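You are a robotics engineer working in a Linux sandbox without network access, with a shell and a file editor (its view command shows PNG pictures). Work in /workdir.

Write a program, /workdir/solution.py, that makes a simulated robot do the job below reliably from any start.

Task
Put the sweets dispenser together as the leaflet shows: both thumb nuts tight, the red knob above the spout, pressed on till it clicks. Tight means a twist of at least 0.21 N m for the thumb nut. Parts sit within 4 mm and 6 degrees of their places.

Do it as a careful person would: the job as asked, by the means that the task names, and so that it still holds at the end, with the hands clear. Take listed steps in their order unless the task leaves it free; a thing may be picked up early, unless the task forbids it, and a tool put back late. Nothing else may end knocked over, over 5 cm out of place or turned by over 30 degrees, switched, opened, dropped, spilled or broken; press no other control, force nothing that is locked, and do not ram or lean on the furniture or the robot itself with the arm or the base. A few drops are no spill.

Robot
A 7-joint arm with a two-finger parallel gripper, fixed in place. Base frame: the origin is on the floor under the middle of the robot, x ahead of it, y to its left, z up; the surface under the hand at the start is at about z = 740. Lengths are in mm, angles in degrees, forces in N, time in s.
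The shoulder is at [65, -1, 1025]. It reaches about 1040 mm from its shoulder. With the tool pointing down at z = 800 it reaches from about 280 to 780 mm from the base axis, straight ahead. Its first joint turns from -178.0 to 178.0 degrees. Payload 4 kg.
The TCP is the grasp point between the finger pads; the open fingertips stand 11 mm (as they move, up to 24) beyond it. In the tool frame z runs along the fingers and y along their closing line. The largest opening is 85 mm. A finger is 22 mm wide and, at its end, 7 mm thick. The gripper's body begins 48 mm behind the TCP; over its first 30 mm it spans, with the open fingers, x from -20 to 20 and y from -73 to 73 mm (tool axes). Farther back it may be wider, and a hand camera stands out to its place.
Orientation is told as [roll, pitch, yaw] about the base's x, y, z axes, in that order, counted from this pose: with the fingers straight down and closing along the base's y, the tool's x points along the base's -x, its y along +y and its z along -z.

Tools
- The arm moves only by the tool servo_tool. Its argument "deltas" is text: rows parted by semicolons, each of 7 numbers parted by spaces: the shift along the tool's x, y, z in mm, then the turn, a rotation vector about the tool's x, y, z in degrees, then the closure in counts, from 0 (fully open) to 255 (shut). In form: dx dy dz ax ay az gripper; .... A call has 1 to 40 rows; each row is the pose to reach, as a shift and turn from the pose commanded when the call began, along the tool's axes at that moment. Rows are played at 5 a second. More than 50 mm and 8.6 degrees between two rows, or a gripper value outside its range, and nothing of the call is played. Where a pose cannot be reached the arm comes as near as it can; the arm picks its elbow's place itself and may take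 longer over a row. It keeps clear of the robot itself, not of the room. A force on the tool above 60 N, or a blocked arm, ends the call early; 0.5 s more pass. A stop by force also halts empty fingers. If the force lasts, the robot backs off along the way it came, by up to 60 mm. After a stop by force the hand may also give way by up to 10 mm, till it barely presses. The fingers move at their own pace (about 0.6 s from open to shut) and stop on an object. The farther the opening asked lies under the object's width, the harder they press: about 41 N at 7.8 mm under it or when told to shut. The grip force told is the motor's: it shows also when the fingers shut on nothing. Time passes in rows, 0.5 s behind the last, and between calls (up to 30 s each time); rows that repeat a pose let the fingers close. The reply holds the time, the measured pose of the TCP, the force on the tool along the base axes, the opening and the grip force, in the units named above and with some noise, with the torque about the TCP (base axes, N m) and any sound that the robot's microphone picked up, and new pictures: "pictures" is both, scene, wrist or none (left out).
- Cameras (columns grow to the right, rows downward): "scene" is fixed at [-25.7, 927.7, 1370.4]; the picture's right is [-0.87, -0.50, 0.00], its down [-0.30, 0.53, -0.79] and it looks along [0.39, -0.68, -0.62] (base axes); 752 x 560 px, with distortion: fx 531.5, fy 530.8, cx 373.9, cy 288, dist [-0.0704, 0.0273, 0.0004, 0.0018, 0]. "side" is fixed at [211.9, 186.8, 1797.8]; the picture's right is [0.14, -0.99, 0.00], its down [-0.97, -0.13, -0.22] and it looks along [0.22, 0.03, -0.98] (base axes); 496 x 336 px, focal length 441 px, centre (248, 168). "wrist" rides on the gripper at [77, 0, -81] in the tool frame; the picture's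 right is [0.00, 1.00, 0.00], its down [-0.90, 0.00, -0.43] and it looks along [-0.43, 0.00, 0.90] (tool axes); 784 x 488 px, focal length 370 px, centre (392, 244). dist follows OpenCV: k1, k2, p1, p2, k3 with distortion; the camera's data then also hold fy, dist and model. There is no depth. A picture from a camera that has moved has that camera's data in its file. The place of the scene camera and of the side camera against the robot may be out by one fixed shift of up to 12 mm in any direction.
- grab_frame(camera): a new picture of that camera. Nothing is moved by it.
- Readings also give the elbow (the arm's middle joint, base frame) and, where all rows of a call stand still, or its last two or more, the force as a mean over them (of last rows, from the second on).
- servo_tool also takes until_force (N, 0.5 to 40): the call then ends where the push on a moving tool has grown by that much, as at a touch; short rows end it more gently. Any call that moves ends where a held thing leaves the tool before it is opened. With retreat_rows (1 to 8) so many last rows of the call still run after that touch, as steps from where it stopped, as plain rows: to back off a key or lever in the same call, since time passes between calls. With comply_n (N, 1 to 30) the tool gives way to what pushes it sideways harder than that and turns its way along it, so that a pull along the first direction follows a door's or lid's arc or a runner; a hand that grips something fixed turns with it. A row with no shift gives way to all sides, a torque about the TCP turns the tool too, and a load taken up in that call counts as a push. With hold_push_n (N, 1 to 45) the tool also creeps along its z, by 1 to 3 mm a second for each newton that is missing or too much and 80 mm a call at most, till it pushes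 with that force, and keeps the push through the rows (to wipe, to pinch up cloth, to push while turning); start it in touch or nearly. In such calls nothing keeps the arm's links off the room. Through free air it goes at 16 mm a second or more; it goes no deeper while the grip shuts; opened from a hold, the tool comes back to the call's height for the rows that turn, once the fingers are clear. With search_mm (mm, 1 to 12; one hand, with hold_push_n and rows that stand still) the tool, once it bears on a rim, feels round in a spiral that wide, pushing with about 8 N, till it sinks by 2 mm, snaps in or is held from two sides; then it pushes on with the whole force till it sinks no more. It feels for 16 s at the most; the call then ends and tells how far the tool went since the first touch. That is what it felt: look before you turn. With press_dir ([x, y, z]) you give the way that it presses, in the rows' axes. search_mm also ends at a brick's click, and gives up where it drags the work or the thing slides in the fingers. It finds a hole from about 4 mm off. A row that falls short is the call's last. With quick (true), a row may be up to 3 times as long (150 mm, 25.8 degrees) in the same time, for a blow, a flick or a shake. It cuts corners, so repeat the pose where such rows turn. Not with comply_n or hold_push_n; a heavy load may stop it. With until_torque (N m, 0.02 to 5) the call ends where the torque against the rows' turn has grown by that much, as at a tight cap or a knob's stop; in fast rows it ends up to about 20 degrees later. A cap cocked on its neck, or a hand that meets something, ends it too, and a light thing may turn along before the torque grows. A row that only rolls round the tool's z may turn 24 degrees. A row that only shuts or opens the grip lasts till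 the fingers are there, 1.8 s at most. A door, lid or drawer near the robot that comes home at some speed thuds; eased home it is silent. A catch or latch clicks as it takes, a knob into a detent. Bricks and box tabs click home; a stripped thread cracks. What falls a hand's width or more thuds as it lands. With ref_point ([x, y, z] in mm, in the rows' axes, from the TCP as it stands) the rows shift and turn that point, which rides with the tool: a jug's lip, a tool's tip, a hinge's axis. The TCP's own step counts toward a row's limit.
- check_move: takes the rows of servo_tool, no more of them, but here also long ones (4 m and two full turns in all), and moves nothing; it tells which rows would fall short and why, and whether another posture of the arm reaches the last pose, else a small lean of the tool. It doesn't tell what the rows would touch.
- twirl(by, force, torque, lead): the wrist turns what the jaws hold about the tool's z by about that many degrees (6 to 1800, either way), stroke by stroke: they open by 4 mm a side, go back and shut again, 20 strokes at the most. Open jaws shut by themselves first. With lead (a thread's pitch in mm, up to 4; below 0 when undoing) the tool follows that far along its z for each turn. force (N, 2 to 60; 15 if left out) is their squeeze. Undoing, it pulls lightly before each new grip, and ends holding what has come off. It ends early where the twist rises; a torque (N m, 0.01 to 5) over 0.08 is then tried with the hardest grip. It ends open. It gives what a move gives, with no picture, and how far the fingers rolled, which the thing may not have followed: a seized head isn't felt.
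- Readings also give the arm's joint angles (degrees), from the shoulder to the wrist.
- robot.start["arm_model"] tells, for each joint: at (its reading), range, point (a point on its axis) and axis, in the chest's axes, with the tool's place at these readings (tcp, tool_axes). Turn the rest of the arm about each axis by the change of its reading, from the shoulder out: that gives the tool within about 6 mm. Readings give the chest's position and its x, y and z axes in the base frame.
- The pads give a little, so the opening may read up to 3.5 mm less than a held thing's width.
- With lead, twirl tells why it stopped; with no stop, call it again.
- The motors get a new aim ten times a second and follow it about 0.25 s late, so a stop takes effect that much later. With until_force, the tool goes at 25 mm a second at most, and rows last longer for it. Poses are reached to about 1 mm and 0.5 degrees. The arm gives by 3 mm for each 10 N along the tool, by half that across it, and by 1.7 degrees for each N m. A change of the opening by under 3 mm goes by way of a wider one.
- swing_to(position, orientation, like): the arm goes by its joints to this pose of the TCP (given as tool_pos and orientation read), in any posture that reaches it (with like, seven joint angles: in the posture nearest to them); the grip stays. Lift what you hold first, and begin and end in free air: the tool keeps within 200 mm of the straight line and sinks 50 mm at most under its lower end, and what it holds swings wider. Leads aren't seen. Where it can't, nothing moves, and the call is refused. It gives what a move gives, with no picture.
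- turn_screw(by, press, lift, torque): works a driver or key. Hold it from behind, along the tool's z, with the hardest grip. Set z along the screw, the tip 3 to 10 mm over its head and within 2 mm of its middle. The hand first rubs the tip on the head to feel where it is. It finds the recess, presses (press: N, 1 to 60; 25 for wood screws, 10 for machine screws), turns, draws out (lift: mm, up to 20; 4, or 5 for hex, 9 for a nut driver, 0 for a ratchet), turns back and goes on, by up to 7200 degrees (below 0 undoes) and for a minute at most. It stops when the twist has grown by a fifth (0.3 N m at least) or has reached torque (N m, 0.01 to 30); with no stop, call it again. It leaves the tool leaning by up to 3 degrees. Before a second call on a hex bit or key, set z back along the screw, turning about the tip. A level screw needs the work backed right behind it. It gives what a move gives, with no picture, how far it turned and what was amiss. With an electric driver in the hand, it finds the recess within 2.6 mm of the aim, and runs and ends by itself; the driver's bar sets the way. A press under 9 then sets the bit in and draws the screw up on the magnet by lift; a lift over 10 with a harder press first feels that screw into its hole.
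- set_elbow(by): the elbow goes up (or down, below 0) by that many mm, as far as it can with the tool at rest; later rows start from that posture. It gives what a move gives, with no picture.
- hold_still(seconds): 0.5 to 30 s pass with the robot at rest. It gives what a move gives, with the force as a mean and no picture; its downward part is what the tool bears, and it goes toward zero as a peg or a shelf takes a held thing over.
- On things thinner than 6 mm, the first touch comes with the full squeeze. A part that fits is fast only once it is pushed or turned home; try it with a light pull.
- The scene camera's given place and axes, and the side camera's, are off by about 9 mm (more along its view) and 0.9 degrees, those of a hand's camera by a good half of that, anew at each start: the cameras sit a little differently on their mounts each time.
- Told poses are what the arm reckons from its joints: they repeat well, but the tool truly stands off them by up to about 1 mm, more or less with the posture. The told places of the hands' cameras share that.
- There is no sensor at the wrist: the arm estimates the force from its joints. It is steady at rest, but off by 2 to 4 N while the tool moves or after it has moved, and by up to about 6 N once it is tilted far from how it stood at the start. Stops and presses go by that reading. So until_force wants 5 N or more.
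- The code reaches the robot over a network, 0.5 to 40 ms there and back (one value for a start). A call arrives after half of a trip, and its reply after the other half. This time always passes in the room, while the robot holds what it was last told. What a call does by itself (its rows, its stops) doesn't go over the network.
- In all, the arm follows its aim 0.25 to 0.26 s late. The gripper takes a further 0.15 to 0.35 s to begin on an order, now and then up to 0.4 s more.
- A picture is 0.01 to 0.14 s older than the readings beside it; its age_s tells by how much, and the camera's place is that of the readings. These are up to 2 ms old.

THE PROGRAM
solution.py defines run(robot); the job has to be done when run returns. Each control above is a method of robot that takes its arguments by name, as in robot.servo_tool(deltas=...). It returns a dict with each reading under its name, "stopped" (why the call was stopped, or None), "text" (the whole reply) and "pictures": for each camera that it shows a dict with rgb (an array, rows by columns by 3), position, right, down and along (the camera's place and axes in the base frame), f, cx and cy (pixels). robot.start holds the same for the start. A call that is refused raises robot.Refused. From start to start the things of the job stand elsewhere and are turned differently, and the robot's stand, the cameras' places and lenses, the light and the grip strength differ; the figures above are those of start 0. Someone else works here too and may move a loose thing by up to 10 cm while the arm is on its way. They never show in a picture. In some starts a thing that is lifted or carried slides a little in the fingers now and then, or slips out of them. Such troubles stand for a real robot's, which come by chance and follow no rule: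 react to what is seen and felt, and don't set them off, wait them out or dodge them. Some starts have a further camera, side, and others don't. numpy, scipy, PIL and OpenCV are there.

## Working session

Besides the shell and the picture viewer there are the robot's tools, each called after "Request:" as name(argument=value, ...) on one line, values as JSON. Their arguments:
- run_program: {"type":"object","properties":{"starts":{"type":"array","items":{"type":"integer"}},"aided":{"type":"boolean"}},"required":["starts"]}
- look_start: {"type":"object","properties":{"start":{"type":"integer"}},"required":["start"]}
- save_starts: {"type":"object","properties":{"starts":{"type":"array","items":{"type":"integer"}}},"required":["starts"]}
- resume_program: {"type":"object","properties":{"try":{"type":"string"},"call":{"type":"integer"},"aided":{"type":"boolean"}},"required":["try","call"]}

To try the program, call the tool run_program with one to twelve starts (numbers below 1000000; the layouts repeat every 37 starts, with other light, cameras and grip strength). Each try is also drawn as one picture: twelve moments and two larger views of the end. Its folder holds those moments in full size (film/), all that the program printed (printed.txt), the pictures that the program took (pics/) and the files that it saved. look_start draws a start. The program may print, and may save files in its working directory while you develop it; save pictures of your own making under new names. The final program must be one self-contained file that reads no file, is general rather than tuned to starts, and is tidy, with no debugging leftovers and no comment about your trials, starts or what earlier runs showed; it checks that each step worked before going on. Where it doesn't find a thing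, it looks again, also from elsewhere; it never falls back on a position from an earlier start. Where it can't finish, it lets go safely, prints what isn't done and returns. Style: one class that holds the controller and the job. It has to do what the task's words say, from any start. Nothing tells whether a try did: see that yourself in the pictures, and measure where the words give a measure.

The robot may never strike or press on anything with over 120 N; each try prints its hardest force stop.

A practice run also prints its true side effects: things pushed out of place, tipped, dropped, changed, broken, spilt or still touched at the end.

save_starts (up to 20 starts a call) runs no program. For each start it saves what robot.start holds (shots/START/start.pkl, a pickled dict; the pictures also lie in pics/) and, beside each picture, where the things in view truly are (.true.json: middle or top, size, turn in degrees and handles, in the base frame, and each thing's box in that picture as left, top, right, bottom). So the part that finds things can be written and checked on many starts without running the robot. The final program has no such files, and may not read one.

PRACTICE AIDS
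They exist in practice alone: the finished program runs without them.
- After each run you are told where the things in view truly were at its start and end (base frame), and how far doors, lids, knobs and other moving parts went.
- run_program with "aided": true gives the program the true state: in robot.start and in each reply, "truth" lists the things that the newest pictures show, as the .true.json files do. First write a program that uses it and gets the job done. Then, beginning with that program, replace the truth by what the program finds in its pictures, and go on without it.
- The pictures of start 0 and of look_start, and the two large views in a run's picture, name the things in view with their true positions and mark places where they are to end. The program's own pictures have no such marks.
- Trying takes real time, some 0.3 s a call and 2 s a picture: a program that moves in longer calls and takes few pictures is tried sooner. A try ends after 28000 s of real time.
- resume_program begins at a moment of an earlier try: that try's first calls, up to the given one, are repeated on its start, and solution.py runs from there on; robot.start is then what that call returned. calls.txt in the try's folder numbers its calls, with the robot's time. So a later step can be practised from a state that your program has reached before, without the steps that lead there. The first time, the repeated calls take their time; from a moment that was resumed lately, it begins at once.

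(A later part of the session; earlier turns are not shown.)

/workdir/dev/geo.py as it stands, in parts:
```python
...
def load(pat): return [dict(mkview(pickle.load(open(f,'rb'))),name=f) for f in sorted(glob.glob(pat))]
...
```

Request:
run_program(starts=[4,22,8,9,14,21,23,24,25,26], aided=true)

```text
start 4: the program ran to its end; ended at 1756 s after 675 calls; force stops 0; side effects: none; picture: runs/043_start4/film.png
truly, at the start (base frame, mm): catch dish middle [573.0, 336.0, 751.0], turned -49.0 degrees; wheel housing middle [163.0, 442.0, 766.0], turned 95.0 degrees; paddle wheel middle [59.0, 560.0, 759.0], turned -27.0 degrees; sweets hopper middle [235.0, 717.0, 797.0], turned -88.0 degrees; hopper baffle middle [477.0, 226.0, 770.0], turned -76.0 degrees; hopper lid middle [669.0, 221.0, 754.0], turned -45.0 degrees; sweets ticket middle [574.0, 24.0, 770.0], turned -28.0 degrees; thumb nut middle [247.0, 324.0, 747.0], turned -158.0 degrees; thumb nut middle [216.0, 529.0, 747.0], turned -171.0 degrees; dispenser knob middle [809.0, 251.0, 752.0], turned -67.0 degrees; ticket rest middle [575.0, 26.0, 748.0], turned -28.0 degrees; dispenser stand middle [393.0, 422.0, 808.0], turned -45.0 degrees
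truly, at the end (base frame, mm): catch dish middle [356.0, 383.0, 761.0], turned 135.0 degrees; wheel housing middle [425.0, 453.0, 836.0], turned 135.0 degrees; paddle wheel middle [419.0, 447.0, 840.0], turned -44.0 degrees; sweets hopper middle [424.0, 454.0, 921.0], turned -45.0 degrees; hopper baffle middle [425.0, 453.0, 938.0], turned -45.0 degrees; hopper lid middle [424.0, 453.0, 984.0], turned 135.0 degrees; sweets ticket middle [424.0, 453.0, 1007.0], turned 135.0 degrees; thumb nut middle [493.0, 384.0, 876.0], turned 101.0 degrees; thumb nut middle [356.0, 521.0, 876.0], turned -104.0 degrees; dispenser knob middle [392.0, 420.0, 840.0], turned 136.0 degrees; dispenser stand middle [394.0, 422.0, 808.0], turned -45.0 degrees; leaflet middle [634.0, 625.0, 873.0], turned -44.0 degrees
placed 10 N 15.2 ['Setback: the baffle is not where it was.']

start 22: the program ran to its end; ended at 1707 s after 669 calls; force stops 0; side effects: none; picture: runs/043_start22/film.png
truly, at the start (base frame, mm): catch dish middle [352.0, -119.0, 751.0], turned -140.0 degrees; wheel housing middle [511.0, 300.0, 766.0], turned 50.0 degrees; paddle wheel middle [436.0, 420.0, 759.0], turned -83.0 degrees; sweets hopper middle [631.0, 63.0, 797.0], turned 90.0 degrees; hopper baffle middle [626.0, -343.0, 770.0], turned 68.0 degrees; hopper lid middle [463.0, -191.0, 754.0], turned -96.0 degrees; sweets ticket middle [343.0, -235.0, 770.0], turned -126.0 degrees; thumb nut middle [302.0, 32.0, 747.0], turned 152.0 degrees; thumb nut middle [307.0, -35.0, 747.0], turned 85.0 degrees; dispenser knob middle [485.0, -348.0, 752.0], turned 7.0 degrees; dispenser stand middle [477.0, 70.0, 808.0], turned -90.0 degrees; ticket rest middle [344.0, -236.0, 748.0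], turned -126.0 degrees; leaflet middle [788.0, 145.0, 873.0], turned -90.0 degrees
truly, at the end (base frame, mm): catch dish middle [421.0, 70.0, 761.0], turned 89.0 degrees; wheel housing middle [519.0, 69.0, 836.0], turned 90.0 degrees; paddle wheel middle [508.0, 70.0, 840.0], turned -90.0 degrees; sweets hopper middle [520.0, 69.0, 921.0], turned 90.0 degrees; hopper baffle middle [520.0, 69.0, 938.0], turned 90.0 degrees; hopper lid middle [520.0, 68.0, 984.0], turned 90.0 degrees; sweets ticket middle [520.0, 68.0, 1007.0], turned 90.0 degrees; thumb nut middle [520.0, 166.0, 876.0], turned -116.0 degrees; thumb nut middle [519.0, -28.0, 876.0], turned 13.0 degrees; dispenser knob middle [470.0, 70.0, 840.0], turned -90.0 degrees; dispenser stand middle [476.0, 69.0, 808.0], turned -90.0 degrees; leaflet middle [788.0, 145.0, 873.0], turned -90.0 degrees
placed 10 N 20.2 []

start 8: the program ran to its end; ended at 1336 s after 654 calls; force stops 0; side effects: none; picture: runs/043_start8/film.png
truly, at the start (base frame, mm): catch dish middle [542.0, 216.0, 751.0], turned 128.0 degrees; wheel housing middle [302.0, 214.0, 766.0], turned 32.0 degrees; paddle wheel middle [75.0, 460.0, 759.0], turned -7.0 degrees; sweets hopper middle [295.0, 623.0, 797.0], turned 155.0 degrees; hopper baffle middle [715.0, 248.0, 770.0], turned 83.0 degrees; hopper lid middle [652.0, 328.0, 754.0], turned 44.0 degrees; sweets ticket middle [536.0, -13.0, 770.0], turned -35.0 degrees; thumb nut middle [225.0, 306.0, 747.0], turned 127.0 degrees; thumb nut middle [423.0, 121.0, 747.0], turned -127.0 degrees; dispenser knob middle [791.0, 147.0, 752.0], turned 137.0 degrees; dispenser stand middle [393.0, 351.0, 808.0], turned -45.0 degrees
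truly, at the end (base frame, mm): catch dish middle [364.0, 318.0, 761.0], turned -44.0 degrees; wheel housing middle [434.0, 389.0, 836.0], turned -44.0 degrees; paddle wheel middle [428.0, 383.0, 840.0], turned -44.0 degrees; sweets hopper middle [433.0, 389.0, 921.0], turned 136.0 degrees; hopper baffle middle [433.0, 390.0, 938.0], turned 137.0 degrees; hopper lid middle [432.0, 389.0, 984.0], turned 136.0 degrees; sweets ticket middle [432.0, 390.0, 1007.0], turned -43.0 degrees; thumb nut middle [363.0, 456.0, 876.0], turned -178.0 degrees; thumb nut middle [503.0, 322.0, 876.0], turned 157.0 degrees; dispenser knob middle [401.0, 355.0, 840.0], turned -44.0 degrees; dispenser stand middle [403.0, 358.0, 808.0], turned -44.0 degrees; leaflet middle [583.0, 638.0, 873.0], turned -48.0 degrees
placed 10 N 29.8 ['Setback: the knob does not click.', 'Setback: there is no free way for the arm.', 'Setback: there is no free way for the arm.', 'Setback: the lid is not where it was.']

start 9: the program ran to its end; ended at 1476 s after 562 calls; force stops 0; side effects: none; picture: runs/043_start9/film.png
truly, at the start (base frame, mm): catch dish middle [201.0, 320.0, 751.0], turned -176.0 degrees; wheel housing middle [115.0, 377.0, 766.0], turned -42.0 degrees; paddle wheel middle [76.0, 523.0, 759.0], turned -62.0 degrees; sweets hopper middle [227.0, 647.0, 797.0], turned -97.0 degrees; hopper baffle middle [535.0, 14.0, 770.0], turned 38.0 degrees; hopper lid middle [539.0, 432.0, 754.0], turned 144.0 degrees; sweets ticket middle [566.0, 110.0, 770.0], turned -51.0 degrees; thumb nut middle [159.0, 456.0, 747.0], turned 3.0 degrees; thumb nut middle [651.0, 264.0, 747.0], turned 101.0 degrees; dispenser knob middle [614.0, -27.0, 752.0], turned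 56.0 degrees; ticket rest middle [567.0, 111.0, 748.0], turned -51.0 degrees
truly, at the end (base frame, mm): catch dish middle [355.0, 313.0, 761.0], turned -44.0 degrees; wheel housing middle [425.0, 382.0, 836.0], turned -45.0 degrees; paddle wheel middle [419.0, 376.0, 840.0], turned -45.0 degrees; sweets hopper middle [424.0, 381.0, 921.0], turned -45.0 degrees; hopper baffle middle [424.0, 380.0, 938.0], turned 135.0 degrees; hopper lid middle [425.0, 380.0, 984.0], turned -45.0 degrees; sweets ticket middle [425.0, 382.0, 1007.0], turned 135.0 degrees; thumb nut middle [356.0, 450.0, 876.0], turned 63.0 degrees; thumb nut middle [493.0, 313.0, 876.0], turned 44.0 degrees; dispenser knob middle [392.0, 349.0, 840.0], turned -45.0 degrees; dispenser stand middle [393.0, 351.0, 808.0], turned -45.0 degrees; leaflet middle [681.0, 543.0, 873.0], turned -45.0 degrees
placed 10 N 23.8 []

start 14: the program ran to its end; ended at 263 s after 196 calls; force stops 0; side effects: none; picture: runs/043_start14/film.png
truly, at the start (base frame, mm): catch dish middle [696.0, 231.0, 751.0], turned 63.0 degrees; wheel housing middle [386.0, 629.0, 766.0], turned 147.0 degrees; paddle wheel middle [265.0, 637.0, 759.0], turned -59.0 degrees; sweets hopper middle [185.0, 777.0, 797.0], turned 27.0 degrees; hopper baffle middle [361.0, 249.0, 770.0], turned -45.0 degrees; hopper lid middle [517.0, 278.0, 754.0], turned 133.0 degrees; sweets ticket middle [528.0, 71.0, 770.0], turned -35.0 degrees; thumb nut middle [158.0, 478.0, 747.0], turned 44.0 degrees; thumb nut middle [688.0, 355.0, 747.0], turned -125.0 degrees; dispenser knob middle [585.0, 439.0, 752.0], turned 135.0 degrees; ticket rest middle [529.0, 72.0, 748.0], turned -35.0 degrees
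truly, at the end (base frame, mm): catch dish middle [319.0, 418.0, 761.0], turned 135.0 degrees; wheel housing middle [389.0, 488.0, 836.0], turned 135.0 degrees; paddle wheel middle [265.0, 637.0, 759.0], turned -59.0 degrees; sweets hopper middle [185.0, 777.0, 797.0], turned 27.0 degrees; hopper baffle middle [361.0, 249.0, 770.0], turned -45.0 degrees; hopper lid middle [517.0, 278.0, 754.0], turned 133.0 degrees; sweets ticket middle [528.0, 71.0, 770.0], turned -35.0 degrees; thumb nut middle [158.0, 478.0, 747.0], turned 44.0 degrees; thumb nut middle [688.0, 355.0, 747.0], turned -125.0 degrees; dispenser knob middle [585.0, 439.0, 752.0], turned 135.0 degrees; dispenser stand middle [358.0, 457.0, 808.0], turned -45.0 degrees
placed 2 N 32.0 ['Setback: the wheel cannot be gripped where it lies.', 'Setback: the wheel cannot be gripped where it lies.', 'Setback: the wheel cannot be gripped where it lies.', 'Setback: the wheel cannot be gripped where it lies.', 'Setback: the wheel cannot be gripped where it lies.', 'Setback: the wheel cannot be gripped where it lies.', 'Setback: the wheel cannot be gripped where it lies.', 'Setback: the wheel cannot be gripped where it lies.', 'Setback: the wheel cannot be gripped where it lies.', 'Setback: the wheel cannot be gripped where it lies.', 'Stopped, as the wheel does not get into its place. Not in place: wheel, hopper, left nut, right nut, knob, baffle, lid, ticket.']

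start 21: the program ran to its end; ended at 1112 s after 525 calls; force stops 0; side effects: none; picture: runs/043_start21/film.png
truly, at the start (base frame, mm): catch dish middle [758.0, 339.0, 751.0], turned 82.0 degrees; wheel housing middle [412.0, 549.0, 766.0], turned 22.0 degrees; paddle wheel middle [162.0, 603.0, 759.0], turned -55.0 degrees; sweets hopper middle [180.0, 762.0, 797.0], turned 120.0 degrees; hopper baffle middle [636.0, 177.0, 770.0], turned 15.0 degrees; hopper lid middle [400.0, 248.0, 754.0], turned 57.0 degrees; sweets ticket middle [536.0, 261.0, 770.0], turned -33.0 degrees; thumb nut middle [326.0, 638.0, 747.0], turned -129.0 degrees; thumb nut middle [515.0, 91.0, 747.0], turned 154.0 degrees; dispenser knob middle [378.0, 124.0, 752.0], turned -112.0 degrees; dispenser stand middle [323.0, 422.0, 808.0], turned -45.0 degrees; ticket rest middle [537.0, 263.0, 748.0], turned -33.0 degrees
truly, at the end (base frame, mm): catch dish middle [293.0, 390.0, 761.0], turned 135.0 degrees; wheel housing middle [361.0, 460.0, 836.0], turned 135.0 degrees; paddle wheel middle [354.0, 453.0, 840.0], turned -46.0 degrees; sweets hopper middle [362.0, 461.0, 921.0], turned 136.0 degrees; hopper baffle middle [361.0, 460.0, 938.0], turned -45.0 degrees; hopper lid middle [362.0, 461.0, 984.0], turned 136.0 degrees; sweets ticket middle [362.0, 461.0, 1007.0], turned 135.0 degrees; thumb nut middle [292.0, 528.0, 876.0], turned -64.0 degrees; thumb nut middle [431.0, 392.0, 876.0], turned 116.0 degrees; dispenser knob middle [325.0, 425.0, 840.0], turned -45.0 degrees; dispenser stand middle [331.0, 429.0, 808.0], turned -44.0 degrees; leaflet middle [517.0, 711.0, 873.0], turned -41.0 degrees
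placed 10 N 36.2 []

start 23: the program ran to its end; ended at 1712 s after 799 calls; force stops 0; side effects: none; picture: runs/043_start23/film.png
truly, at the start (base frame, mm): catch dish middle [514.0, 118.0, 751.0], turned 23.0 degrees; wheel housing middle [82.0, 478.0, 766.0], turned 135.0 degrees; paddle wheel middle [112.0, 569.0, 759.0], turned 12.0 degrees; sweets hopper middle [204.0, 735.0, 797.0], turned -138.0 degrees; hopper baffle middle [641.0, 174.0, 770.0], turned -163.0 degrees; hopper lid middle [567.0, 406.0, 754.0], turned -37.0 degrees; sweets ticket middle [546.0, 257.0, 770.0], turned -37.0 degrees; thumb nut middle [260.0, 295.0, 747.0], turned -68.0 degrees; thumb nut middle [453.0, 506.0, 747.0], turned -126.0 degrees; dispenser knob middle [760.0, 260.0, 752.0], turned 115.0 degrees; dispenser stand middle [323.0, 422.0, 808.0], turned -45.0 degrees; ticket rest middle [547.0, 259.0, 748.0], turned -37.0 degrees; leaflet middle [572.0, 633.0, 873.0], turned -47.0 degrees
truly, at the end (base frame, mm): catch dish middle [292.0, 389.0, 761.0], turned 135.0 degrees; wheel housing middle [361.0, 458.0, 836.0], turned 135.0 degrees; paddle wheel middle [356.0, 452.0, 840.0], turned -44.0 degrees; sweets hopper middle [362.0, 458.0, 921.0], turned -45.0 degrees; hopper baffle middle [362.0, 458.0, 938.0], turned -44.0 degrees; hopper lid middle [361.0, 457.0, 984.0], turned 135.0 degrees; sweets ticket middle [361.0, 457.0, 1007.0], turned 135.0 degrees; thumb nut middle [430.0, 390.0, 876.0], turned -179.0 degrees; thumb nut middle [291.0, 526.0, 876.0], turned -31.0 degrees; dispenser knob middle [329.0, 424.0, 840.0], turned -44.0 degrees; dispenser stand middle [330.0, 427.0, 808.0], turned -45.0 degrees; leaflet middle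 [572.0, 633.0, 873.0], turned -47.0 degrees
placed 10 N 38.8 ['Setback: the baffle does not go into its seat.', 'Setback: the baffle does not go into its seat.', 'Setback: the ticket slipped out of the fingers.', 'Setback: the ticket is not where it was.']

start 24: the program ran to its end; ended at 1482 s after 631 calls; force stops 0; side effects: w disp knob is still touched; picture: runs/043_start24/film.png
truly, at the start (base frame, mm): catch dish middle [162.0, 356.0, 751.0], turned -116.0 degrees; wheel housing middle [50.0, 505.0, 766.0], turned -46.0 degrees; paddle wheel middle [-10.0, 613.0, 759.0], turned -38.0 degrees; sweets hopper middle [164.0, 727.0, 797.0], turned 56.0 degrees; hopper baffle middle [720.0, 267.0, 770.0], turned 126.0 degrees; hopper lid middle [389.0, 265.0, 754.0], turned -116.0 degrees; sweets ticket middle [467.0, 108.0, 770.0], turned -9.0 degrees; thumb nut middle [-61.0, 547.0, 747.0], turned -13.0 degrees; thumb nut middle [502.0, 398.0, 747.0], turned -11.0 degrees; dispenser knob middle [590.0, 148.0, 752.0], turned -100.0 degrees; ticket rest middle [467.0, 110.0, 748.0], turned -9.0 degrees; dispenser stand middle [287.0, 457.0, 808.0], turned -45.0 degrees; leaflet middle [587.0, 612.0, 873.0], turned -49.0 degrees
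truly, at the end (base frame, mm): catch dish middle [249.0, 418.0, 761.0], turned -45.0 degrees; wheel housing middle [318.0, 487.0, 836.0], turned -45.0 degrees; paddle wheel middle [311.0, 480.0, 840.0], turned -46.0 degrees; sweets hopper middle [319.0, 487.0, 921.0], turned 135.0 degrees; hopper baffle middle [720.0, 267.0, 770.0], turned 126.0 degrees; hopper lid middle [389.0, 265.0, 754.0], turned -116.0 degrees; sweets ticket middle [467.0, 108.0, 770.0], turned -9.0 degrees; thumb nut middle [249.0, 556.0, 876.0], turned 68.0 degrees; thumb nut middle [386.0, 418.0, 876.0], turned -86.0 degrees; dispenser knob middle [250.0, 419.0, 1338.0], turned 136.0 degrees
placed 6 N 21.3 ['Setback: there is no free way for the arm.', 'Setback: there is no free way for the arm.', 'Setback: there is no free way for the arm.', 'Setback: there is no free way for the arm.', 'Setback: there is no free way for the arm.', 'Setback: there is no free way for the arm.', 'Setback: there is no free way for the arm.', 'Setback: there is no free way for the arm.', 'Setback: there is no free way for the arm.', 'Setback: there is no free way for the arm.', 'Stopped, as the knob does not get into its place. Not in place: knob, baffle, lid, ticket.']

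start 25: the program ran to its end; ended at 1761 s after 636 calls; force stops 0; side effects: none; picture: runs/043_start25/film.png
truly, at the start (base frame, mm): catch dish middle [450.0, 296.0, 751.0], turned -45.0 degrees; wheel housing middle [-12.0, 680.0, 766.0], turned -55.0 degrees; paddle wheel middle [102.0, 644.0, 759.0], turned -48.0 degrees; sweets hopper middle [200.0, 741.0, 797.0], turned 138.0 degrees; hopper baffle middle [736.0, 197.0, 770.0], turned -88.0 degrees; hopper lid middle [594.0, 421.0, 754.0], turned -38.0 degrees; sweets ticket middle [571.0, 114.0, 770.0], turned -27.0 degrees; thumb nut middle [45.0, 532.0, 747.0], turned 63.0 degrees; thumb nut middle [475.0, 121.0, 747.0], turned -60.0 degrees; dispenser knob middle [594.0, 225.0, 752.0], turned -119.0 degrees; ticket rest middle [572.0, 116.0, 748.0], turned -27.0 degrees
truly, at the end (base frame, mm): catch dish middle [318.0, 418.0, 761.0], turned 135.0 degrees; wheel housing middle [388.0, 487.0, 836.0], turned -45.0 degrees; paddle wheel middle [381.0, 480.0, 840.0], turned -46.0 degrees; sweets hopper middle [388.0, 487.0, 921.0], turned 135.0 degrees; hopper baffle middle [388.0, 487.0, 938.0], turned -46.0 degrees; hopper lid middle [388.0, 487.0, 984.0], turned 134.0 degrees; sweets ticket middle [388.0, 486.0, 1007.0], turned 134.0 degrees; thumb nut middle [320.0, 556.0, 876.0], turned 107.0 degrees; thumb nut middle [457.0, 418.0, 876.0], turned -135.0 degrees; dispenser knob middle [352.0, 452.0, 840.0], turned 133.0 degrees; dispenser stand middle [358.0, 457.0, 808.0], turned -45.0 degrees; leaflet middle [627.0, 650.0, 873.0], turned -37.0 degrees
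placed 10 N 16.2 ['Setback: the knob is not where it was.']

start 26: the program ran to its end; ended at 1953 s after 853 calls; force stops 0; side effects: none; picture: runs/043_start26/film.png
truly, at the start (base frame, mm): catch dish middle [460.0, 261.0, 751.0], turned -131.0 degrees; wheel housing middle [226.0, 315.0, 766.0], turned 30.0 degrees; paddle wheel middle [72.0, 584.0, 759.0], turned -28.0 degrees; sweets hopper middle [235.0, 720.0, 797.0], turned 131.0 degrees; hopper baffle middle [700.0, 134.0, 770.0], turned -29.0 degrees; hopper lid middle [552.0, 378.0, 754.0], turned -178.0 degrees; sweets ticket middle [516.0, 60.0, 770.0], turned -73.0 degrees; thumb nut middle [67.0, 712.0, 747.0], turned 39.0 degrees; thumb nut middle [471.0, 143.0, 747.0], turned -39.0 degrees; dispenser knob middle [303.0, 256.0, 752.0], turned 161.0 degrees; ticket rest middle [518.0, 61.0, 748.0], turned -73.0 degrees
truly, at the end (base frame, mm): catch dish middle [293.0, 394.0, 761.0], turned -45.0 degrees; wheel housing middle [362.0, 462.0, 836.0], turned -45.0 degrees; paddle wheel middle [355.0, 455.0, 840.0], turned -46.0 degrees; sweets hopper middle [363.0, 462.0, 921.0], turned 134.0 degrees; hopper baffle middle [363.0, 463.0, 938.0], turned -46.0 degrees; hopper lid middle [363.0, 462.0, 984.0], turned -46.0 degrees; sweets ticket middle [363.0, 462.0, 1007.0], turned 134.0 degrees; thumb nut middle [295.0, 531.0, 876.0], turned 68.0 degrees; thumb nut middle [431.0, 393.0, 876.0], turned -91.0 degrees; dispenser knob middle [327.0, 428.0, 840.0], turned 134.0 degrees; dispenser stand middle [332.0, 432.0, 808.0], turned -45.0 degrees; leaflet middle [563.0, 683.0, 873.0], turned -47.0 degrees
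placed 10 N 21.4 ['Setback: there is no free way for the arm.', 'Setback: there is no free way for the arm.', 'Setback: the knob does not click.', 'Setback: the knob does not click.']
```

```bash
cd /workdir; grep -h 'tighten N' runs/043_start*/log.txt; for s in 8 26; do echo "--- $s"; sed -n '/mark knob/,/knob is in place/p' runs/043_start$s/log.txt | cut -c1-175 | grep -v place_again; done
```

```text
  tighten N 41.4 sssSSFFFFS
  tighten N 40.3 sssSSFFFFS
  tighten N 25.6 ssssSSffffffffffffffffffffffffS
  tighten N 25.3 ssssSSfffffffffffffffffffffffffS
  tighten N 43.8 ssSSFFFFS
  tighten N 43.7 ssSSFFFFS
  tighten N 22.2 ssssSSffffffffffffffffffffffffffffffffS
  tighten N 21.5 ssssSSfffffffffffffffffffffffffffffffffS
  tighten N 21.5 ssssSSfffffffffffffffffffffffffffffffffS
  tighten N 20.6 sssSSfffffffffffffffffffffffffffffffffffS
  tighten N 26.3 ssssSSFffffffFffffffFfffffffS
  tighten N 27.3 ssSSFffffffffffffffffffFS
  tighten N 20.4 ssssSSffffffffffffffffffffffffffffffffffffS
  tighten N 19.9 ssssSSfffffffffffffffffffffffffffffffffffffS
  tighten N 35.1 ssSSFFFfS
  tighten N 34.9 ssSSFFFFS
  tighten N 28.4 sssSSFffFfffffffffffffS
  tighten N 28.8 ssSSFFfFfFFfFffFfFFffS
--- 8
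== mark knob334 call 334 t 834.4 cpu 49
  find knob v[71, 72] 1.28 at [790. 149. 752.] up [-0. -0.  1.] yaw 0 err [-1.  2. -0.] tyaw 137.0 tilt 0
  plan knob 162 (grip 32 w33, 59, 41) cpu 2
   [359 check: row 17, 18, 19, 20, 21, 22, 23, 24 (row 17: the arm would meet the robot's body; short by 8.0 mm and 101.0 degrees; another posture of the arm reaches the last 
   [360 swing]
   [361 swing]
  v076 inspect knob 0.72 d [-0.3  0.1 -0.6] [-0.1  0.2 -0.3] err [-2.9  0.5 -0.8] yaw 1.1 tilt 90
  v077 inspect knob 0.80 d [-0.  -0.1 -0. ] [-0.1  0.1 -0.2] err [-2.6  0.5 -0.6] yaw 0.1 tilt 90
  v078 follow_stand stand 0.68 d [ 0.2 -0.1  0. ] [-0.  -0.   0.2] err [-2.2  0.6 -2.4] yaw 0.2 tilt 0
  v079 follow_stand wheel 0.75 d [-0. -0. -0.] [-0.   0.  -0.3] err [-0.4  1.  -0.1] yaw 0.1 tilt 90
   [374 heard: snap]
  offer True short 0.2 [-0.6, -1.7, -2.1]
   [380 heard: pop]
  v080 inspect knob 0.77 d [-0.  0. -0.] [ 0.1 -0.1  0.1] err [-2.7  0.1 -0.8] yaw 2.7 tilt 91
  v081 follow_stand stand 0.78 d [0.8 0.9 0. ] [-0.   0.   0.1] err [-2.4  0.5 -2.4] yaw 0.3 tilt 0
  v082 follow_stand wheel 0.59 d [ 0.2 -0.3 -0. ] [-0.   0.  -0.2] err [ 0.5  1.7 -0.1] yaw -0.0 tilt 90
   [386 heard: snap]
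  offer True short -1.1 [0.6, -1.1, -0.2]
   [392 heard: pop]
  v083 inspect knob 0.82 d [-0.1  0.   0.1] [ 0.2 -0.2  0.2] err [-2.5  0.9 -0.7] yaw 3.9 tilt 91
  v084 follow_stand stand 0.79 d [1.1 1.3 0. ] [0.  0.  0.2] err [-2.2  0.7 -2.4] yaw -0.5 tilt 0
  v085 follow_stand wheel 0.62 d [ 0.4 -0.6 -0. ] [0.  0.  0.1] err [ 0.1  1.3 -0.1] yaw -0.7 tilt 90
   [398 heard: snap]
  offer True short -1.2 [0.1, -0.4, -0.3]
   [404 heard: pop]
  v086 inspect knob 0.81 d [-0.1 -0.1 -0.1] [-0.1  0.1 -0. ] err [-2.9  1.  -1.3] yaw 0.7 tilt 90
  v087 follow_stand stand 0.51 d [0.3 0.7 0. ] [-0.  -0.   0.6] err [-4.6 -0.9 -2.4] yaw 0.1 tilt 0
  v088 follow_stand wheel 0.70 d [ 0.5 -0.7 -0. ] [ 0.   0.  -0.3] err [-2.1  0.4 -0.1] yaw -0.4 tilt 90
   [410 heard: snap]
  offer False short -3.7 [-4.0, -4.0, -0.8]
   [415 heard: pop]
Setback: the knob does not click.
  at t 967.6 call 415 tool [379. 348. 856.] open 33.3
   [417 check: row 16, 17, 18, 19, 20, 21 (row 16: joint 5, 7 at its end (1 is at the shoulder); short by 4.0 mm and 50.0 degrees; another posture of the arm reaches the last 
   [419 check: row 28, 29, 30, 31, 32, 33, 34, 35, 36, 37, 38, 39 (row 28: joint 5, 7 at its end (1 is at the shoulder); short by 3.0 mm and 55.0 degrees; another posture of t
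   [421 check: row 26, 27, 28, 29, 30, 31, 32, 33, 34, 35, 36, 37 (row 26: joint 5, 7 at its end (1 is at the shoulder); short by 3.0 mm and 55.0 degrees; another posture of t
   [422 swing]
   [423 swing]
== mark knob431 call 431 t 994.7 cpu 59
  find knob v[89, 90] 1.20 at [552. 159. 752.] up [-0.  0.  1.] yaw 21 err [-1.  1. -0.] tyaw -178.0 tilt 0
  plan knob 187 (grip 32 w33, 59, 41) cpu 4
   [442 out of reach]
Setback: there is no free way for the arm.
  at t 1025.7 call 442 tool [ 539.  176. 1215.] open 52.0
== mark knob442 call 442 t 1025.7 cpu 76
  find knob v[91, 92] 1.15 at [552. 159. 752.] up [ 0. -0.  1.] yaw 22 err [-1.  1. -0.] tyaw -178.0 tilt 0
  plan knob 187 (grip 32 w33, 60, 41) cpu 5
   [453 out of reach]
Setback: there is no free way for the arm.
  at t 1053.2 call 453 tool [ 540.  179. 1214.] open 52.0
== mark knob453 call 453 t 1053.2 cpu 93
  find knob v[93, 94] 1.23 at [552. 159. 752.] up [ 0. -0.  1.] yaw -0 err [-1.  1. -0.] tyaw -178.0 tilt 0
  plan knob 181 (grip 32 w33, 60, 41) cpu 5
   [478 check: row 32 (row 32: joint 4 at its end (1 is at the shoulder); short by 5.0 mm and 163.0 degrees; another posture of the arm reaches the last pose)]
   [480 check: row 30 (row 30: joint 4 at its end (1 is at the shoulder); short by 5.0 mm and 163.0 degrees; another posture of the arm reaches the last pose)]
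   [481 swing]
   [482 swing]
   [483 swing]
   [484 swing]
   [485 swing]
  v098 inspect knob 0.77 d [-0.  -0.3 -0.9] [-0.2  0.2 -0.2] err [-1.9  1.1 -1.1] yaw 0.4 tilt 90
  v099 inspect knob 0.77 d [-0.1 -0.3 -0.2] [-0.2  0.2 -0.3] err [-1.9  1.1 -1.3] yaw 0.6 tilt 90
  v100 follow_stand stand 0.38 d [ 0.8 -0.   0. ] [-0.   0.   0.4] err [-7.6 -3.1 -2.4] yaw 0.4 tilt 0
  v101 follow_stand stand 0.42 d [0.1 1.1 0. ] [-0.  -0.   1.3] err [-7.9 -2.4 -2.4] yaw 1.3 tilt 0
  v102 follow_stand wheel 0.62 d [ 0.1 -0.1 -0. ] [ 0.  -0.  -0.3] err [-6.  -2.7 -0.1] yaw -0.7 tilt 90
  offer False short -7.3 [0.1, -1.6, -1.0]
   [495 heard: snap]
The knob is in place.
--- 26
== mark knob401 call 401 t 1263.8 cpu 45
  find knob v[71, 72] 1.33 at [304. 257. 752.] up [0. 0. 1.] yaw 9 err [ 1.  1. -0.] tyaw 161.0 tilt 0
  plan knob 174 (grip 32 w33, 59, 41) cpu 5
   [428 check: row 16, 17 (row 16: joint 6, 7 at its end (1 is at the shoulder); short by 2.0 mm and 11.0 degrees; another posture of the arm reaches the last pose)]
   [430 check: row 28, 29, 30 (row 28: joint 6, 7 at its end (1 is at the shoulder); short by 2.0 mm and 17.0 degrees; another posture of the arm reaches the last pose)]
   [433 check: row 27, 28, 29 (row 27: joint 6, 7 at its end (1 is at the shoulder); short by 1.0 mm and 18.0 degrees; another posture of the arm reaches the last pose)]
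   [436 check: row 27, 28, 29 (row 27: joint 6, 7 at its end (1 is at the shoulder); short by 1.0 mm and 15.0 degrees; another posture of the arm reaches the last pose)]
Setback: there is no free way for the arm.
  at t 1309.4 call 438 tool [ 285.  263. 1114.] open 33.5
== mark knob444 call 444 t 1321.4 cpu 53
  find knob v[76, 77] 1.35 at [ 96. 542. 752.] up [-0.  0.  1.] yaw 20 err [ 1.  1. -0.] tyaw -132.0 tilt 0
  plan knob 163 (grip 32 w33, 60, 41) cpu 4
   [469 check: row 32 (row 32: joint 4 at its end (1 is at the shoulder); short by 5.0 mm and 235.0 degrees; another posture of the arm reaches the last pose)]
   [470 swing]
   [473 check: row 30, 31, 32, 33, 34, 35, 36 (row 30: joint 4 at its end (1 is at the shoulder); short by 6.0 mm and 194.0 degrees; another posture of the arm reaches the las
   [475 out of reach]
   [476 check: row 30, 31, 32, 33, 34, 35, 36 (row 30: joint 4 at its end (1 is at the shoulder); short by 6.0 mm and 194.0 degrees; another posture of the arm reaches the las
   [478 out of reach]
   [479 check: row 30, 31, 32, 33, 34, 35, 36 (row 30: joint 4 at its end (1 is at the shoulder); short by 6.0 mm and 194.0 degrees; another posture of the arm reaches the las
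   [481 out of reach]
Setback: there is no free way for the arm.
  at t 1367.0 call 481 tool [ -31.  564. 1043.] open 33.5
== mark knob487 call 487 t 1378.0 cpu 63
  find knob v[81, 82] 1.33 at [ 97. 543. 752.] up [-0.  0.  1.] yaw -1 err [ 2.  1. -0.] tyaw -138.0 tilt 0
  plan knob 165 (grip 32 w33, 60, 41) cpu 4
  v086 inspect knob 0.79 d [ 0.2 -0.3 -0.3] [-0.3  0.3 -0.3] err [0.4 0.4 0.6] yaw -0.4 tilt 90
  v087 inspect knob 0.77 d [-0.  -0.2 -0.1] [-0.2  0.2 -0.2] err [ 0.   0.5 -0.3] yaw -0.2 tilt 91
  v088 follow_stand stand 0.75 d [-0.4 -0.8  0. ] [-0.   0.  -0.3] err [-0.2  0.2 -1.3] yaw -0.4 tilt 0
  v089 follow_stand wheel 0.76 d [ 0.  -0.4 -0. ] [ 0.   0.  -0.3] err [1.4 1.4 0.1] yaw -0.7 tilt 90
   [522 heard: snap]
  offer True short 0.1 [-2.7, 1.7, -1.9]
   [528 heard: pop]
  v090 inspect knob 0.70 d [-0.1 -0.2 -0. ] [-0.2  0.1 -0.2] err [1.5 0.5 0.1] yaw -1.6 tilt 90
  v091 follow_stand stand 0.76 d [1.  0.7 0. ] [-0.   0.   0.2] err [-0.  -0.2 -1.3] yaw -0.2 tilt 0
  v092 follow_stand wheel 0.72 d [-0.1 -0.3 -0. ] [ 0.  -0.  -0.4] err [3.3 1.9 0.1] yaw -0.9 tilt 90
   [534 heard: snap]
  offer True short -1.1 [-2.0, 1.7, -0.5]
   [540 heard: pop]
  v093 inspect knob 0.59 d [-0.1 -0.2 -0.1] [-0.3  0.3 -0.3] err [ 1.3  0.9 -0.6] yaw -1.6 tilt 89
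  v094 follow_stand stand 0.77 d [0.7 0.8 0. ] [-0.   0.   0.1] err [-0.2  0.6 -1.3] yaw -0.1 tilt 0
  v095 follow_stand wheel 0.78 d [-0.5  0.3 -0. ] [-0.  -0.  -0.6] err [2.5 2.1 0.1] yaw -1.4 tilt 90
   [546 heard: snap]
  offer True short -1.5 [-1.6, 0.6, -0.7]
   [552 heard: pop]
  v096 inspect knob 0.61 d [-0.1 -0.2 -0.1] [-0.1  0.1 -0.3] err [ 1.6  0.7 -0.8] yaw -2.1 tilt 90
  v097 follow_stand stand 0.77 d [0.6 0.2 0. ] [-0.  0.  0.] err [ 0.4 -0.3 -1.3] yaw -0.0 tilt 0
  v098 follow_stand wheel 0.75 d [-0.1 -0.3 -0. ] [ 0.  -0.  -0.3] err [3.  2.  0.1] yaw -0.7 tilt 90
   [558 heard: snap]
  offer True short -1.9 [-1.3, -0.8, -1.2]
Setback: the knob does not click.
  at t 1502.5 call 563 tool [308. 420. 856.] open 33.3
   [564 heard: pop]
== mark knob571 call 571 t 1523.1 cpu 70
  find knob v[99, 100] 1.33 at [ 96. 541. 752.] up [-0.  0.  1.] yaw 10 err [ 2.  0. -0.] tyaw 147.0 tilt 0
  plan knob 159 (grip 16 w33, 45, 52) cpu 4
  v104 inspect knob 0.67 d [-0.2  0.1 -0.6] [ 0.2 -0.2  0.1] err [ 0.8  0.9 -0.7] yaw -0.1 tilt 90
  v105 inspect knob 0.68 d [-0.1 -0.1 -0. ] [-0.2  0.2 -0.1] err [0.3 0.7 0. ] yaw -1.5 tilt 90
  v106 follow_stand stand 0.81 d [-0.4  0.4 -0. ] [ 0.  0. -0.] err [ 0.   0.1 -1.3] yaw -0.0 tilt 0
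  v107 follow_stand wheel 0.56 d [-0.1  0.1  0. ] [-0. -0. -0.] err [1.5 2.5 0.1] yaw -0.7 tilt 90
   [606 heard: snap]
  offer True short -1.0 [-3.3, 0.5, -2.7]
   [612 heard: pop]
  v108 inspect knob 0.75 d [-0.2 -0.1  0.1] [ 0.2 -0.2  0.2] err [ 1.  -0.1 -0.3] yaw 2.2 tilt 91
  v109 follow_stand stand 0.73 d [0.3 0.1 0. ] [0. 0. 0.] err [-0.7 -0.8 -1.3] yaw -0.0 tilt 0
  v110 follow_stand wheel 0.57 d [ 0.1 -0.1  0. ] [-0.  0.  0.] err [1.9 1.5 0.1] yaw -0.7 tilt 90
   [618 heard: snap]
  offer True short -2.1 [-1.2, 1.6, -1.3]
   [624 heard: pop]
  v111 inspect knob 0.74 d [-0.2 -0.2  0. ] [ 0.  -0.1  0.1] err [ 1.   1.  -0.5] yaw 2.7 tilt 91
  v112 follow_stand stand 0.75 d [0.3 0.6 0. ] [ 0.   0.  -0.1] err [-0.4 -0.1 -1.3] yaw -0.1 tilt 0
  v113 follow_stand wheel 0.56 d [ 0.2 -0.2  0. ] [-0.   0.  -0.1] err [1.3 1.9 0.1] yaw -1.8 tilt 90
   [630 heard: snap]
  offer True short -1.7 [-2.3, 1.4, -1.4]
   [636 heard: pop]
  v114 inspect knob 0.77 d [-0.2 -0.1 -0. ] [-0.   0.  -0.1] err [ 1.   0.3 -0.3] yaw 4.2 tilt 91
  v115 follow_stand stand 0.74 d [ 1.1 -0.1  0. ] [ 0.   0.  -0.1] err [ 0.6 -0.1 -1.3] yaw -0.2 tilt 0
  v116 follow_stand wheel 0.56 d [-0.2  0.2  0. ] [-0.  -0.  -0.1] err [3.2 2.1 0.1] yaw -0.9 tilt 90
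   [642 heard: snap]
  offer True short -0.9 [-1.8, 1.1, -2.2]
Setback: the knob does not click.
  at t 1647.3 call 647 tool [310. 418. 852.] open 33.3
   [648 heard: pop]
== mark knob654 call 654 t 1665.4 cpu 77
  find knob v[117, 118, 119] 1.26 at [ 97. 541. 752.] up [0.   0.02 1.  ] yaw 18 err [1. 1. 0.] tyaw 49.0 tilt 0
  find knob v[121, 122, 123] 1.18 at [ 97. 540. 751.] up [ 0.02 -0.03  1.  ] yaw 6 err [ 1.  0. -1.] tyaw 49.0 tilt 0
  plan knob 162 (grip 32 w33, 58, 41) cpu 3
  v127 inspect knob 0.61 d [ 0.  -0.2 -0. ] [ 0.1 -0.1 -0.1] err [1.  1.5 0.1] yaw 0.9 tilt 89
  v128 inspect knob 0.67 d [ 0.1 -0.1 -0.2] [ 0.4 -0.5  0.3] err [ 1.6  0.8 -0.6] yaw 0.6 tilt 89
  v129 follow_stand stand 0.45 d [-0.   0.8  0. ] [-0.  -0.   0.2] err [-2.2 -1.5 -1.3] yaw 0.1 tilt 0
  v130 follow_stand stand 0.81 d [2.  2.4 0. ] [-0.   0.   0.1] err [-0.3  0.2 -1.3] yaw -0.1 tilt 0
  v131 follow_stand wheel 0.78 d [-0.1  0.1 -0. ] [ 0.  -0.   0.2] err [2.1 1.5 0.1] yaw -1.7 tilt 90
   [706 heard: snap]
  offer True short -1.4 [-1.4, -0.2, -1.8]
   [712 heard: pop]
  v132 inspect knob 0.63 d [-0.2 -0.1  0.6] [-0.1  0.  -0.3] err [ 1.5  1.1 -0. ] yaw -1.9 tilt 90
  v133 follow_stand stand 0.58 d [-1.1  1.   0. ] [-0.  -0.   0.1] err [-1.4 -0.8 -1.3] yaw 1.0 tilt 0
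  v134 follow_stand wheel 0.76 d [0. 0. 0.] [ 0.  -0.   0.3] err [1.1 1.5 0.1] yaw -0.3 tilt 90
   [718 heard: snap]
  offer False short -4.8 [-3.3, -3.4, -1.7]
The knob is in place.
```

```bash
cd /workdir; grep -ho 'heard: [a-z ,]*' runs/043_start*/log.txt | sort | uniq -c; sed -n '/mark knob/,$p' runs/043_start24/log.txt | cut -c1-200 | head -24; echo; sed -n '/mark wheel/,$p' runs/043_start14/log.txt | cut -c1-170 | head -6; sed -n '/mark baffle/,$p' runs/043_start23/log.txt | cut -c1-150 | grep -v 'follow_stand stand\|place_again' | head -70
```

```text
     22 heard: pop
     28 heard: snap
== mark knob460 call 460 t 1369.2 cpu 46
  find knob v[74, 75] 1.27 at [590. 150. 752.] up [-0. -0.  1.] yaw 19 err [ 0.  2. -0.] tyaw -100.0 tilt 0
  plan knob 150 (grip 16 w33, 29, 64) cpu 3
  v076 place_again knob 0.75 d [-0.3 -0.5  0. ] [-0. -0. -0.] err [-0.2  1.2 -0.2] yaw -1.0 tilt 0
  v077 place_again knob 0.67 d [-0.   0.1  0. ] [-0.  0.  0.] err [-0.2  1.4 -0.2] yaw -1.0 tilt 0
  v078 place_again knob 0.61 d [ 0.1  0.4 -0. ] [-0.  0.  0.] err [ 0.9  1.8 -0.2] yaw -2.0 tilt 0
   [487 out of reach]
   [488 check: row 1, 2, 3, 4, 5, 6, 7, 8, 9, 10, 11, 12, 13, 14, 15, 16, 17, 18, 19 (row 1: the arm would meet the robot's body; short by 14.0 mm and 5.0 degrees; another pos]
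   [489 swing]
   [490 swing]
   [491 swing]
   [492 swing]
   [493 swing]
   [496 check: row 14, 15, 16 (row 14: the arm would meet the robot's body; short by 1.0 mm and 33.0 degrees; another posture of the arm reaches the last pose)]
   [499 check: row 14, 15, 16, 17 (row 14: joint 7 at its end (1 is at the shoulder); short by 2.0 mm and 44.0 degrees; another posture of the arm reaches the last pose)]
Setback: there is no free way for the arm.
  at t 1433.4 call 501 tool [ 236.  410. 1343.] open 33.2
   [503 check: row 10, 11, 12, 13, 14, 15 (row 10: the arm would meet the robot's body; short by 20.0 mm and 10.0 degrees; another posture of the arm reaches the last pose)]
   [505 out of reach]
   [506 check: row 10, 11, 12, 13, 14, 15 (row 10: the arm would meet the robot's body; short by 20.0 mm and 10.0 degrees; another posture of the arm reaches the last pose)]
   [508 out of reach]
   [509 check: row 10, 11, 12, 13, 14, 15 (row 10: the arm would meet the robot's body; short by 20.0 mm and 10.0 degrees; another posture of the arm reaches the last pose)]
   [511 out of reach]
   [512 check: row 10, 11, 12, 13, 14, 15 (row 10: the arm would meet the robot's body; short by 20.0 mm and 10.0 degrees; another posture of the arm reaches the last pose)]

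== mark wheel115 call 115 t 165.5 cpu 32
  find wheel v[33, 34] 1.29 at [265. 637. 759.] up [ 1.  0. -0.] yaw -60 err [-0.  0. -0.] tyaw -59.0 tilt 90
  plan wheel None cpu 0
  plan wheel None cpu 0
Setback: the wheel cannot be gripped where it lies.
  at t 170.7 call 121 tool [254. 668. 909.] open 66.0
== mark baffle391 call 391 t 913.5 cpu 51
  find baffle v[86, 87] 1.33 at [640. 173. 770.] up [-0. -0.  1.] yaw 17 err [-1. -1. -0.] tyaw -163.0 tilt 0
  plan baffle 5 (grip 0 w13, 0, 0) cpu 0
  v091 inspect baffle 0.92 d [ 0.2  0.1 -0.8] [ 0.1 -0.   0.2] err [ 0.2 -0.7  0.6] yaw 0.3 tilt 0
  v092 inspect baffle 0.90 d [-0.1 -0.  -0.2] [-0.1  0.1  0.1] err [-0.5 -1.2  0.5] yaw -0.2 tilt 0
  v094 follow_stand hopper 0.33 d [ 0.  -0.1 -0. ] [ 0.  -0.  -0.1] err [-6.4 -7.4 -0.5] yaw 0.0 tilt 0
  offer True short 70.5 [1.1, -2.8, -1.0]
  v095 inspect baffle 0.91 d [-0.1 -0.  -0.1] [-0.   0.1 -0.1] err [ 0.2 -1.9 -0.3] yaw -0.2 tilt 0
  v097 follow_stand hopper 0.32 d [ 0.  -0.1 -0. ] [ 0. -0.  0.] err [-6.4 -7.9 -0.5] yaw 0.2 tilt 0
  offer True short 70.6 [0.5, 0.0, -1.5]
  grope [-0.1 -1.3 -0.2] short 70.4  None
  v098 inspect baffle 0.90 d [-0.  -0.1 -0.1] [-0.1  0.1 -0.1] err [ 0.3 -1.1 -0.5] yaw 0.2 tilt 0
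  v100 follow_stand hopper 0.32 d [-0.  0. -0.] [-0. -0.  0.] err [-6.5 -7.6 -0.5] yaw 0.2 tilt 0
  offer True short 70.1 [1.1, 0.0, -1.2]
  grope [ 0.  -0.8  0.1] short 70.2  None
  v101 inspect baffle 0.90 d [-0.1 -0.1  0. ] [-0.   0.1 -0. ] err [-0.6 -1.7 -0.4] yaw -0.5 tilt 0
  v103 follow_stand hopper 0.34 d [-0.  -0.1 -0. ] [ 0.  0. -0.] err [-6.5 -7.5 -0.5] yaw 0.2 tilt 0
  offer True short 70.3 [-1.1, 0.0, -1.4]
  grope [ 1.1 -1.5 -0.1] short 70.2  None
  v104 inspect baffle 0.90 d [-0.2 -0.  -0. ] [-0.1  0.2  0. ] err [ 0.4 -1.3 -0.8] yaw -0.2 tilt 0
  v106 follow_stand hopper 0.34 d [ 0. -0. -0.] [-0. -0. -0.] err [-6.4 -7.7 -0.5] yaw 0.2 tilt 0
  offer True short 70.1 [0.1, -0.5, -1.5]
  grope [ 0.3 -0.3  0. ] short 70.1  None
  v107 inspect baffle 0.90 d [ 0.1 -0.1  0. ] [-0.2 -0.1  0. ] err [-0.8 -1.8 -0.5] yaw -0.3 tilt 0
  v109 follow_stand hopper 0.33 d [ 0. -0. -0.] [0. 0. 0.] err [-6.5 -7.7 -0.5] yaw 0.1 tilt 0
  offer True short 70.5 [-1.1, 0.1, -0.6]
  grope [ 0.  -0.9 -0.3] short 70.2  None
Setback: the baffle does not go into its seat.
  at t 1090.2 call 470 tool [ 355.  449. 1043.] open 13.9
== mark baffle477 call 477 t 1103.3 cpu 58
  find baffle v[110, 111] 1.33 at [573.  41. 770.] up [-0.  0.  1.] yaw -270 err [-1. -2. -0.] tyaw -90.0 tilt 0
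  plan baffle 0 (grip 0 w13, 0, 0) cpu 0
  v115 inspect baffle 0.88 d [ 0.3  0.4 -7.2] [ 0.4 -0.2 -0.1] err [ 0.1 -2.3 -0.5] yaw 0.1 tilt 0
  v116 inspect baffle 0.86 d [0.  0.1 0.1] [-0.   0.1  0. ] err [-0.6 -1.5 -0.2] yaw 0.0 tilt 1
  v118 follow_stand hopper 0.33 d [ 0. -0. -0.] [-0.  -0.  -0.1] err [-6.5 -7.6 -0.5] yaw 0.0 tilt 0
  offer True short 69.3 [0.3, 0.1, 0.1]
  v119 inspect baffle 0.89 d [-0.1 -0.1 -0. ] [-0.1  0.2 -0. ] err [ 0.  -2.  -0.4] yaw -0.5 tilt 0
  v121 follow_stand hopper 0.31 d [-0.  -0.1 -0. ] [-0.  -0.  -0.1] err [-6.5 -7.8 -0.5] yaw 0.1 tilt 0
  offer True short 69.5 [-0.6, 0.2, -1.9]
  grope [-0.1 -1.6  0.2] short 69.7  None
  v122 inspect baffle 0.89 d [-0.   0.   0.1] [-0.1  0.1  0. ] err [-0.1 -1.6 -0.6] yaw 0.0 tilt 1
  v124 follow_stand hopper 0.32 d [-0. -0. -0.] [0. 0. 0.] err [-6.5 -7.7 -0.5] yaw 0.2 tilt 0
  offer True short 69.8 [-2.1, -1.8, -0.2]
  grope [ 0.4 -1.4 -0.1] short 69.7  None
  v125 inspect baffle 0.88 d [-0.1 -0.1  0.1] [-0.2  0.1 -0. ] err [-0.6 -1.2 -0.4] yaw 0.3 tilt 1
  v127 follow_stand hopper 0.32 d [-0.1 -0.1 -0. ] [ 0.  0. -0.] err [-6.7 -7.6 -0.5] yaw 0.1 tilt 0
  offer True short 70.3 [0.2, 0.7, 1.6]
  grope [ 0.8 -1.   0. ] short 70.3  None
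  v128 inspect baffle 0.88 d [-0.   0.1  0.1] [ 0.   0.1 -0. ] err [ 0.3 -1.8 -0.1] yaw -0.0 tilt 0
  v130 follow_stand hopper 0.31 d [-0. -0. -0.] [-0. -0. -0.] err [-6.5 -7.7 -0.5] yaw 0.2 tilt 0
  offer True short 69.9 [-0.5, -2.1, -0.5]
  grope [ 0.2 -1.   0.1] short 70.0  None
  v131 inspect baffle 0.88 d [-0.1 -0.2  0. ] [-0.1  0.1  0. ] err [-0.2 -1.6 -0.3] yaw -0.6 tilt 0
  v133 follow_stand hopper 0.31 d [-0.1 -0.  -0. ] [-0. -0. -0.] err [-6.5 -7.7 -0.5] yaw 0.2 tilt 0
  offer True short 70.2 [0.0, -1.2, -2.0]
  grope [ 0.4 -1.1 -0.1] short 70.1  None
Setback: the baffle does not go into its seat.
  at t 1265.2 call 552 tool [ 355.  448. 1049.] open 13.9
== mark baffle559 call 559 t 1279.5 cpu 62
  find baffle v[134, 135] 1.34 at [574.  40. 770.] up [-0.  0.  1.] yaw 90 err [ 0. -2. -0.] tyaw -90.0 tilt 0
  plan baffle 0 (grip 0 w13, 0, 0) cpu 0
  v139 inspect baffle 0.92 d [-0.4  0.1  0.3] [-0.1  0.2 -0.3] err [ 0.3 -2.  -0.6] yaw 0.1 tilt 0
  v140 inspect baffle 0.90 d [0.  0.1 0.1] [ 0.  -0.1 -0.1] err [ 0.3 -1.5 -0.7] yaw 0.2 tilt 0
  v142 follow_stand hopper 0.33 d [-0.  -0.1 -0. ] [-0.  -0.   0.1] err [-6.4 -7.4 -0.5] yaw 0.2 tilt 0
  offer True short 70.2 [-0.2, -0.9, 0.6]
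  v143 inspect baffle 0.89 d [-0.  0.  0.] [ 0.   0.  -0.1] err [ 0.3 -1.4  0.5] yaw 0.1 tilt 0
  v145 follow_stand hopper 0.33 d [ 0. -0. -0.] [-0. -0. -0.] err [-6.5 -7.7 -0.5] yaw 0.2 tilt 0
  offer True short 70.4 [-0.8, 0.4, -2.1]
  grope [ 1.2 -1.8  0.2] short 70.6  None
  v146 inspect baffle 0.90 d [-0.  -0.1  0. ] [-0.1  0.1 -0. ] err [-0.4 -2.  -0.2] yaw -0.6 tilt 0
```

```bash
cd /workdir; grep -h "check:" runs/0[34]*/log.txt | grep -o "(row [0-9]*: [^;]*;" | sed 's/row [0-9]*: //' | sort | uniq -c | sort -rn; grep -c swing runs/043_start*/log.txt; python3 - <<'E'
import pickle,numpy as np
np.set_printoptions(suppress=True,precision=1)
s=pickle.load(open('/workdir/shots/0/start.pkl','rb')); m=s['arm_model']
for k,v in m.items(): print(k,v)
E
```

```text
     44 (the arm would meet the robot's body;
     29 (joint 6, 7 at its end (1 is at the shoulder);
      9 (joint 4 at its end (1 is at the shoulder);
      8 (joint 7 at its end (1 is at the shoulder);
      3 (joint 5, 7 at its end (1 is at the shoulder);
      1 (joint 6 at its end (1 is at the shoulder);
runs/043_start14/log.txt:0
runs/043_start21/log.txt:3
runs/043_start22/log.txt:16
runs/043_start23/log.txt:7
runs/043_start24/log.txt:5
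runs/043_start25/log.txt:0
runs/043_start26/log.txt:8
runs/043_start4/log.txt:9
runs/043_start8/log.txt:18
runs/043_start9/log.txt:14
at [74.87, 19.0, -4.89, 82.26, 1.59, 78.96, 100.2]
range [[-175.0, 175.0], [-126.0, 126.0], [-175.0, 175.0], [2.0, 145.0], [-175.0, 175.0], [-117.0, 117.0], [-175.0, 175.0]]
point [[60.0, 0.0, -128.4], [65.2, -1.4, 0.0], [89.2, 63.1, 198.9], [100.8, 130.4, 398.0], [130.7, 332.8, 357.7], [148.9, 435.1, 337.2], [148.6, 434.7, 169.7]]
axis [[0.0, 0.0, 1.0], [-0.9653, 0.261, 0.0], [-0.085, -0.3143, -0.9455], [-0.9829, 0.1822, 0.0278], [-0.1735, -0.9655, 0.1941], [-0.9842, 0.177, 0.0006], [0.001, 0.0026, 1.0]]
slides [False, False, False, False, False, False, False]
tcp [148.5, 434.3, 27.7]
tool_axes [[-1.0, -0.0001, 0.001], [-0.0001, 1.0, -0.0026], [-0.001, -0.0026, -1.0]]
```

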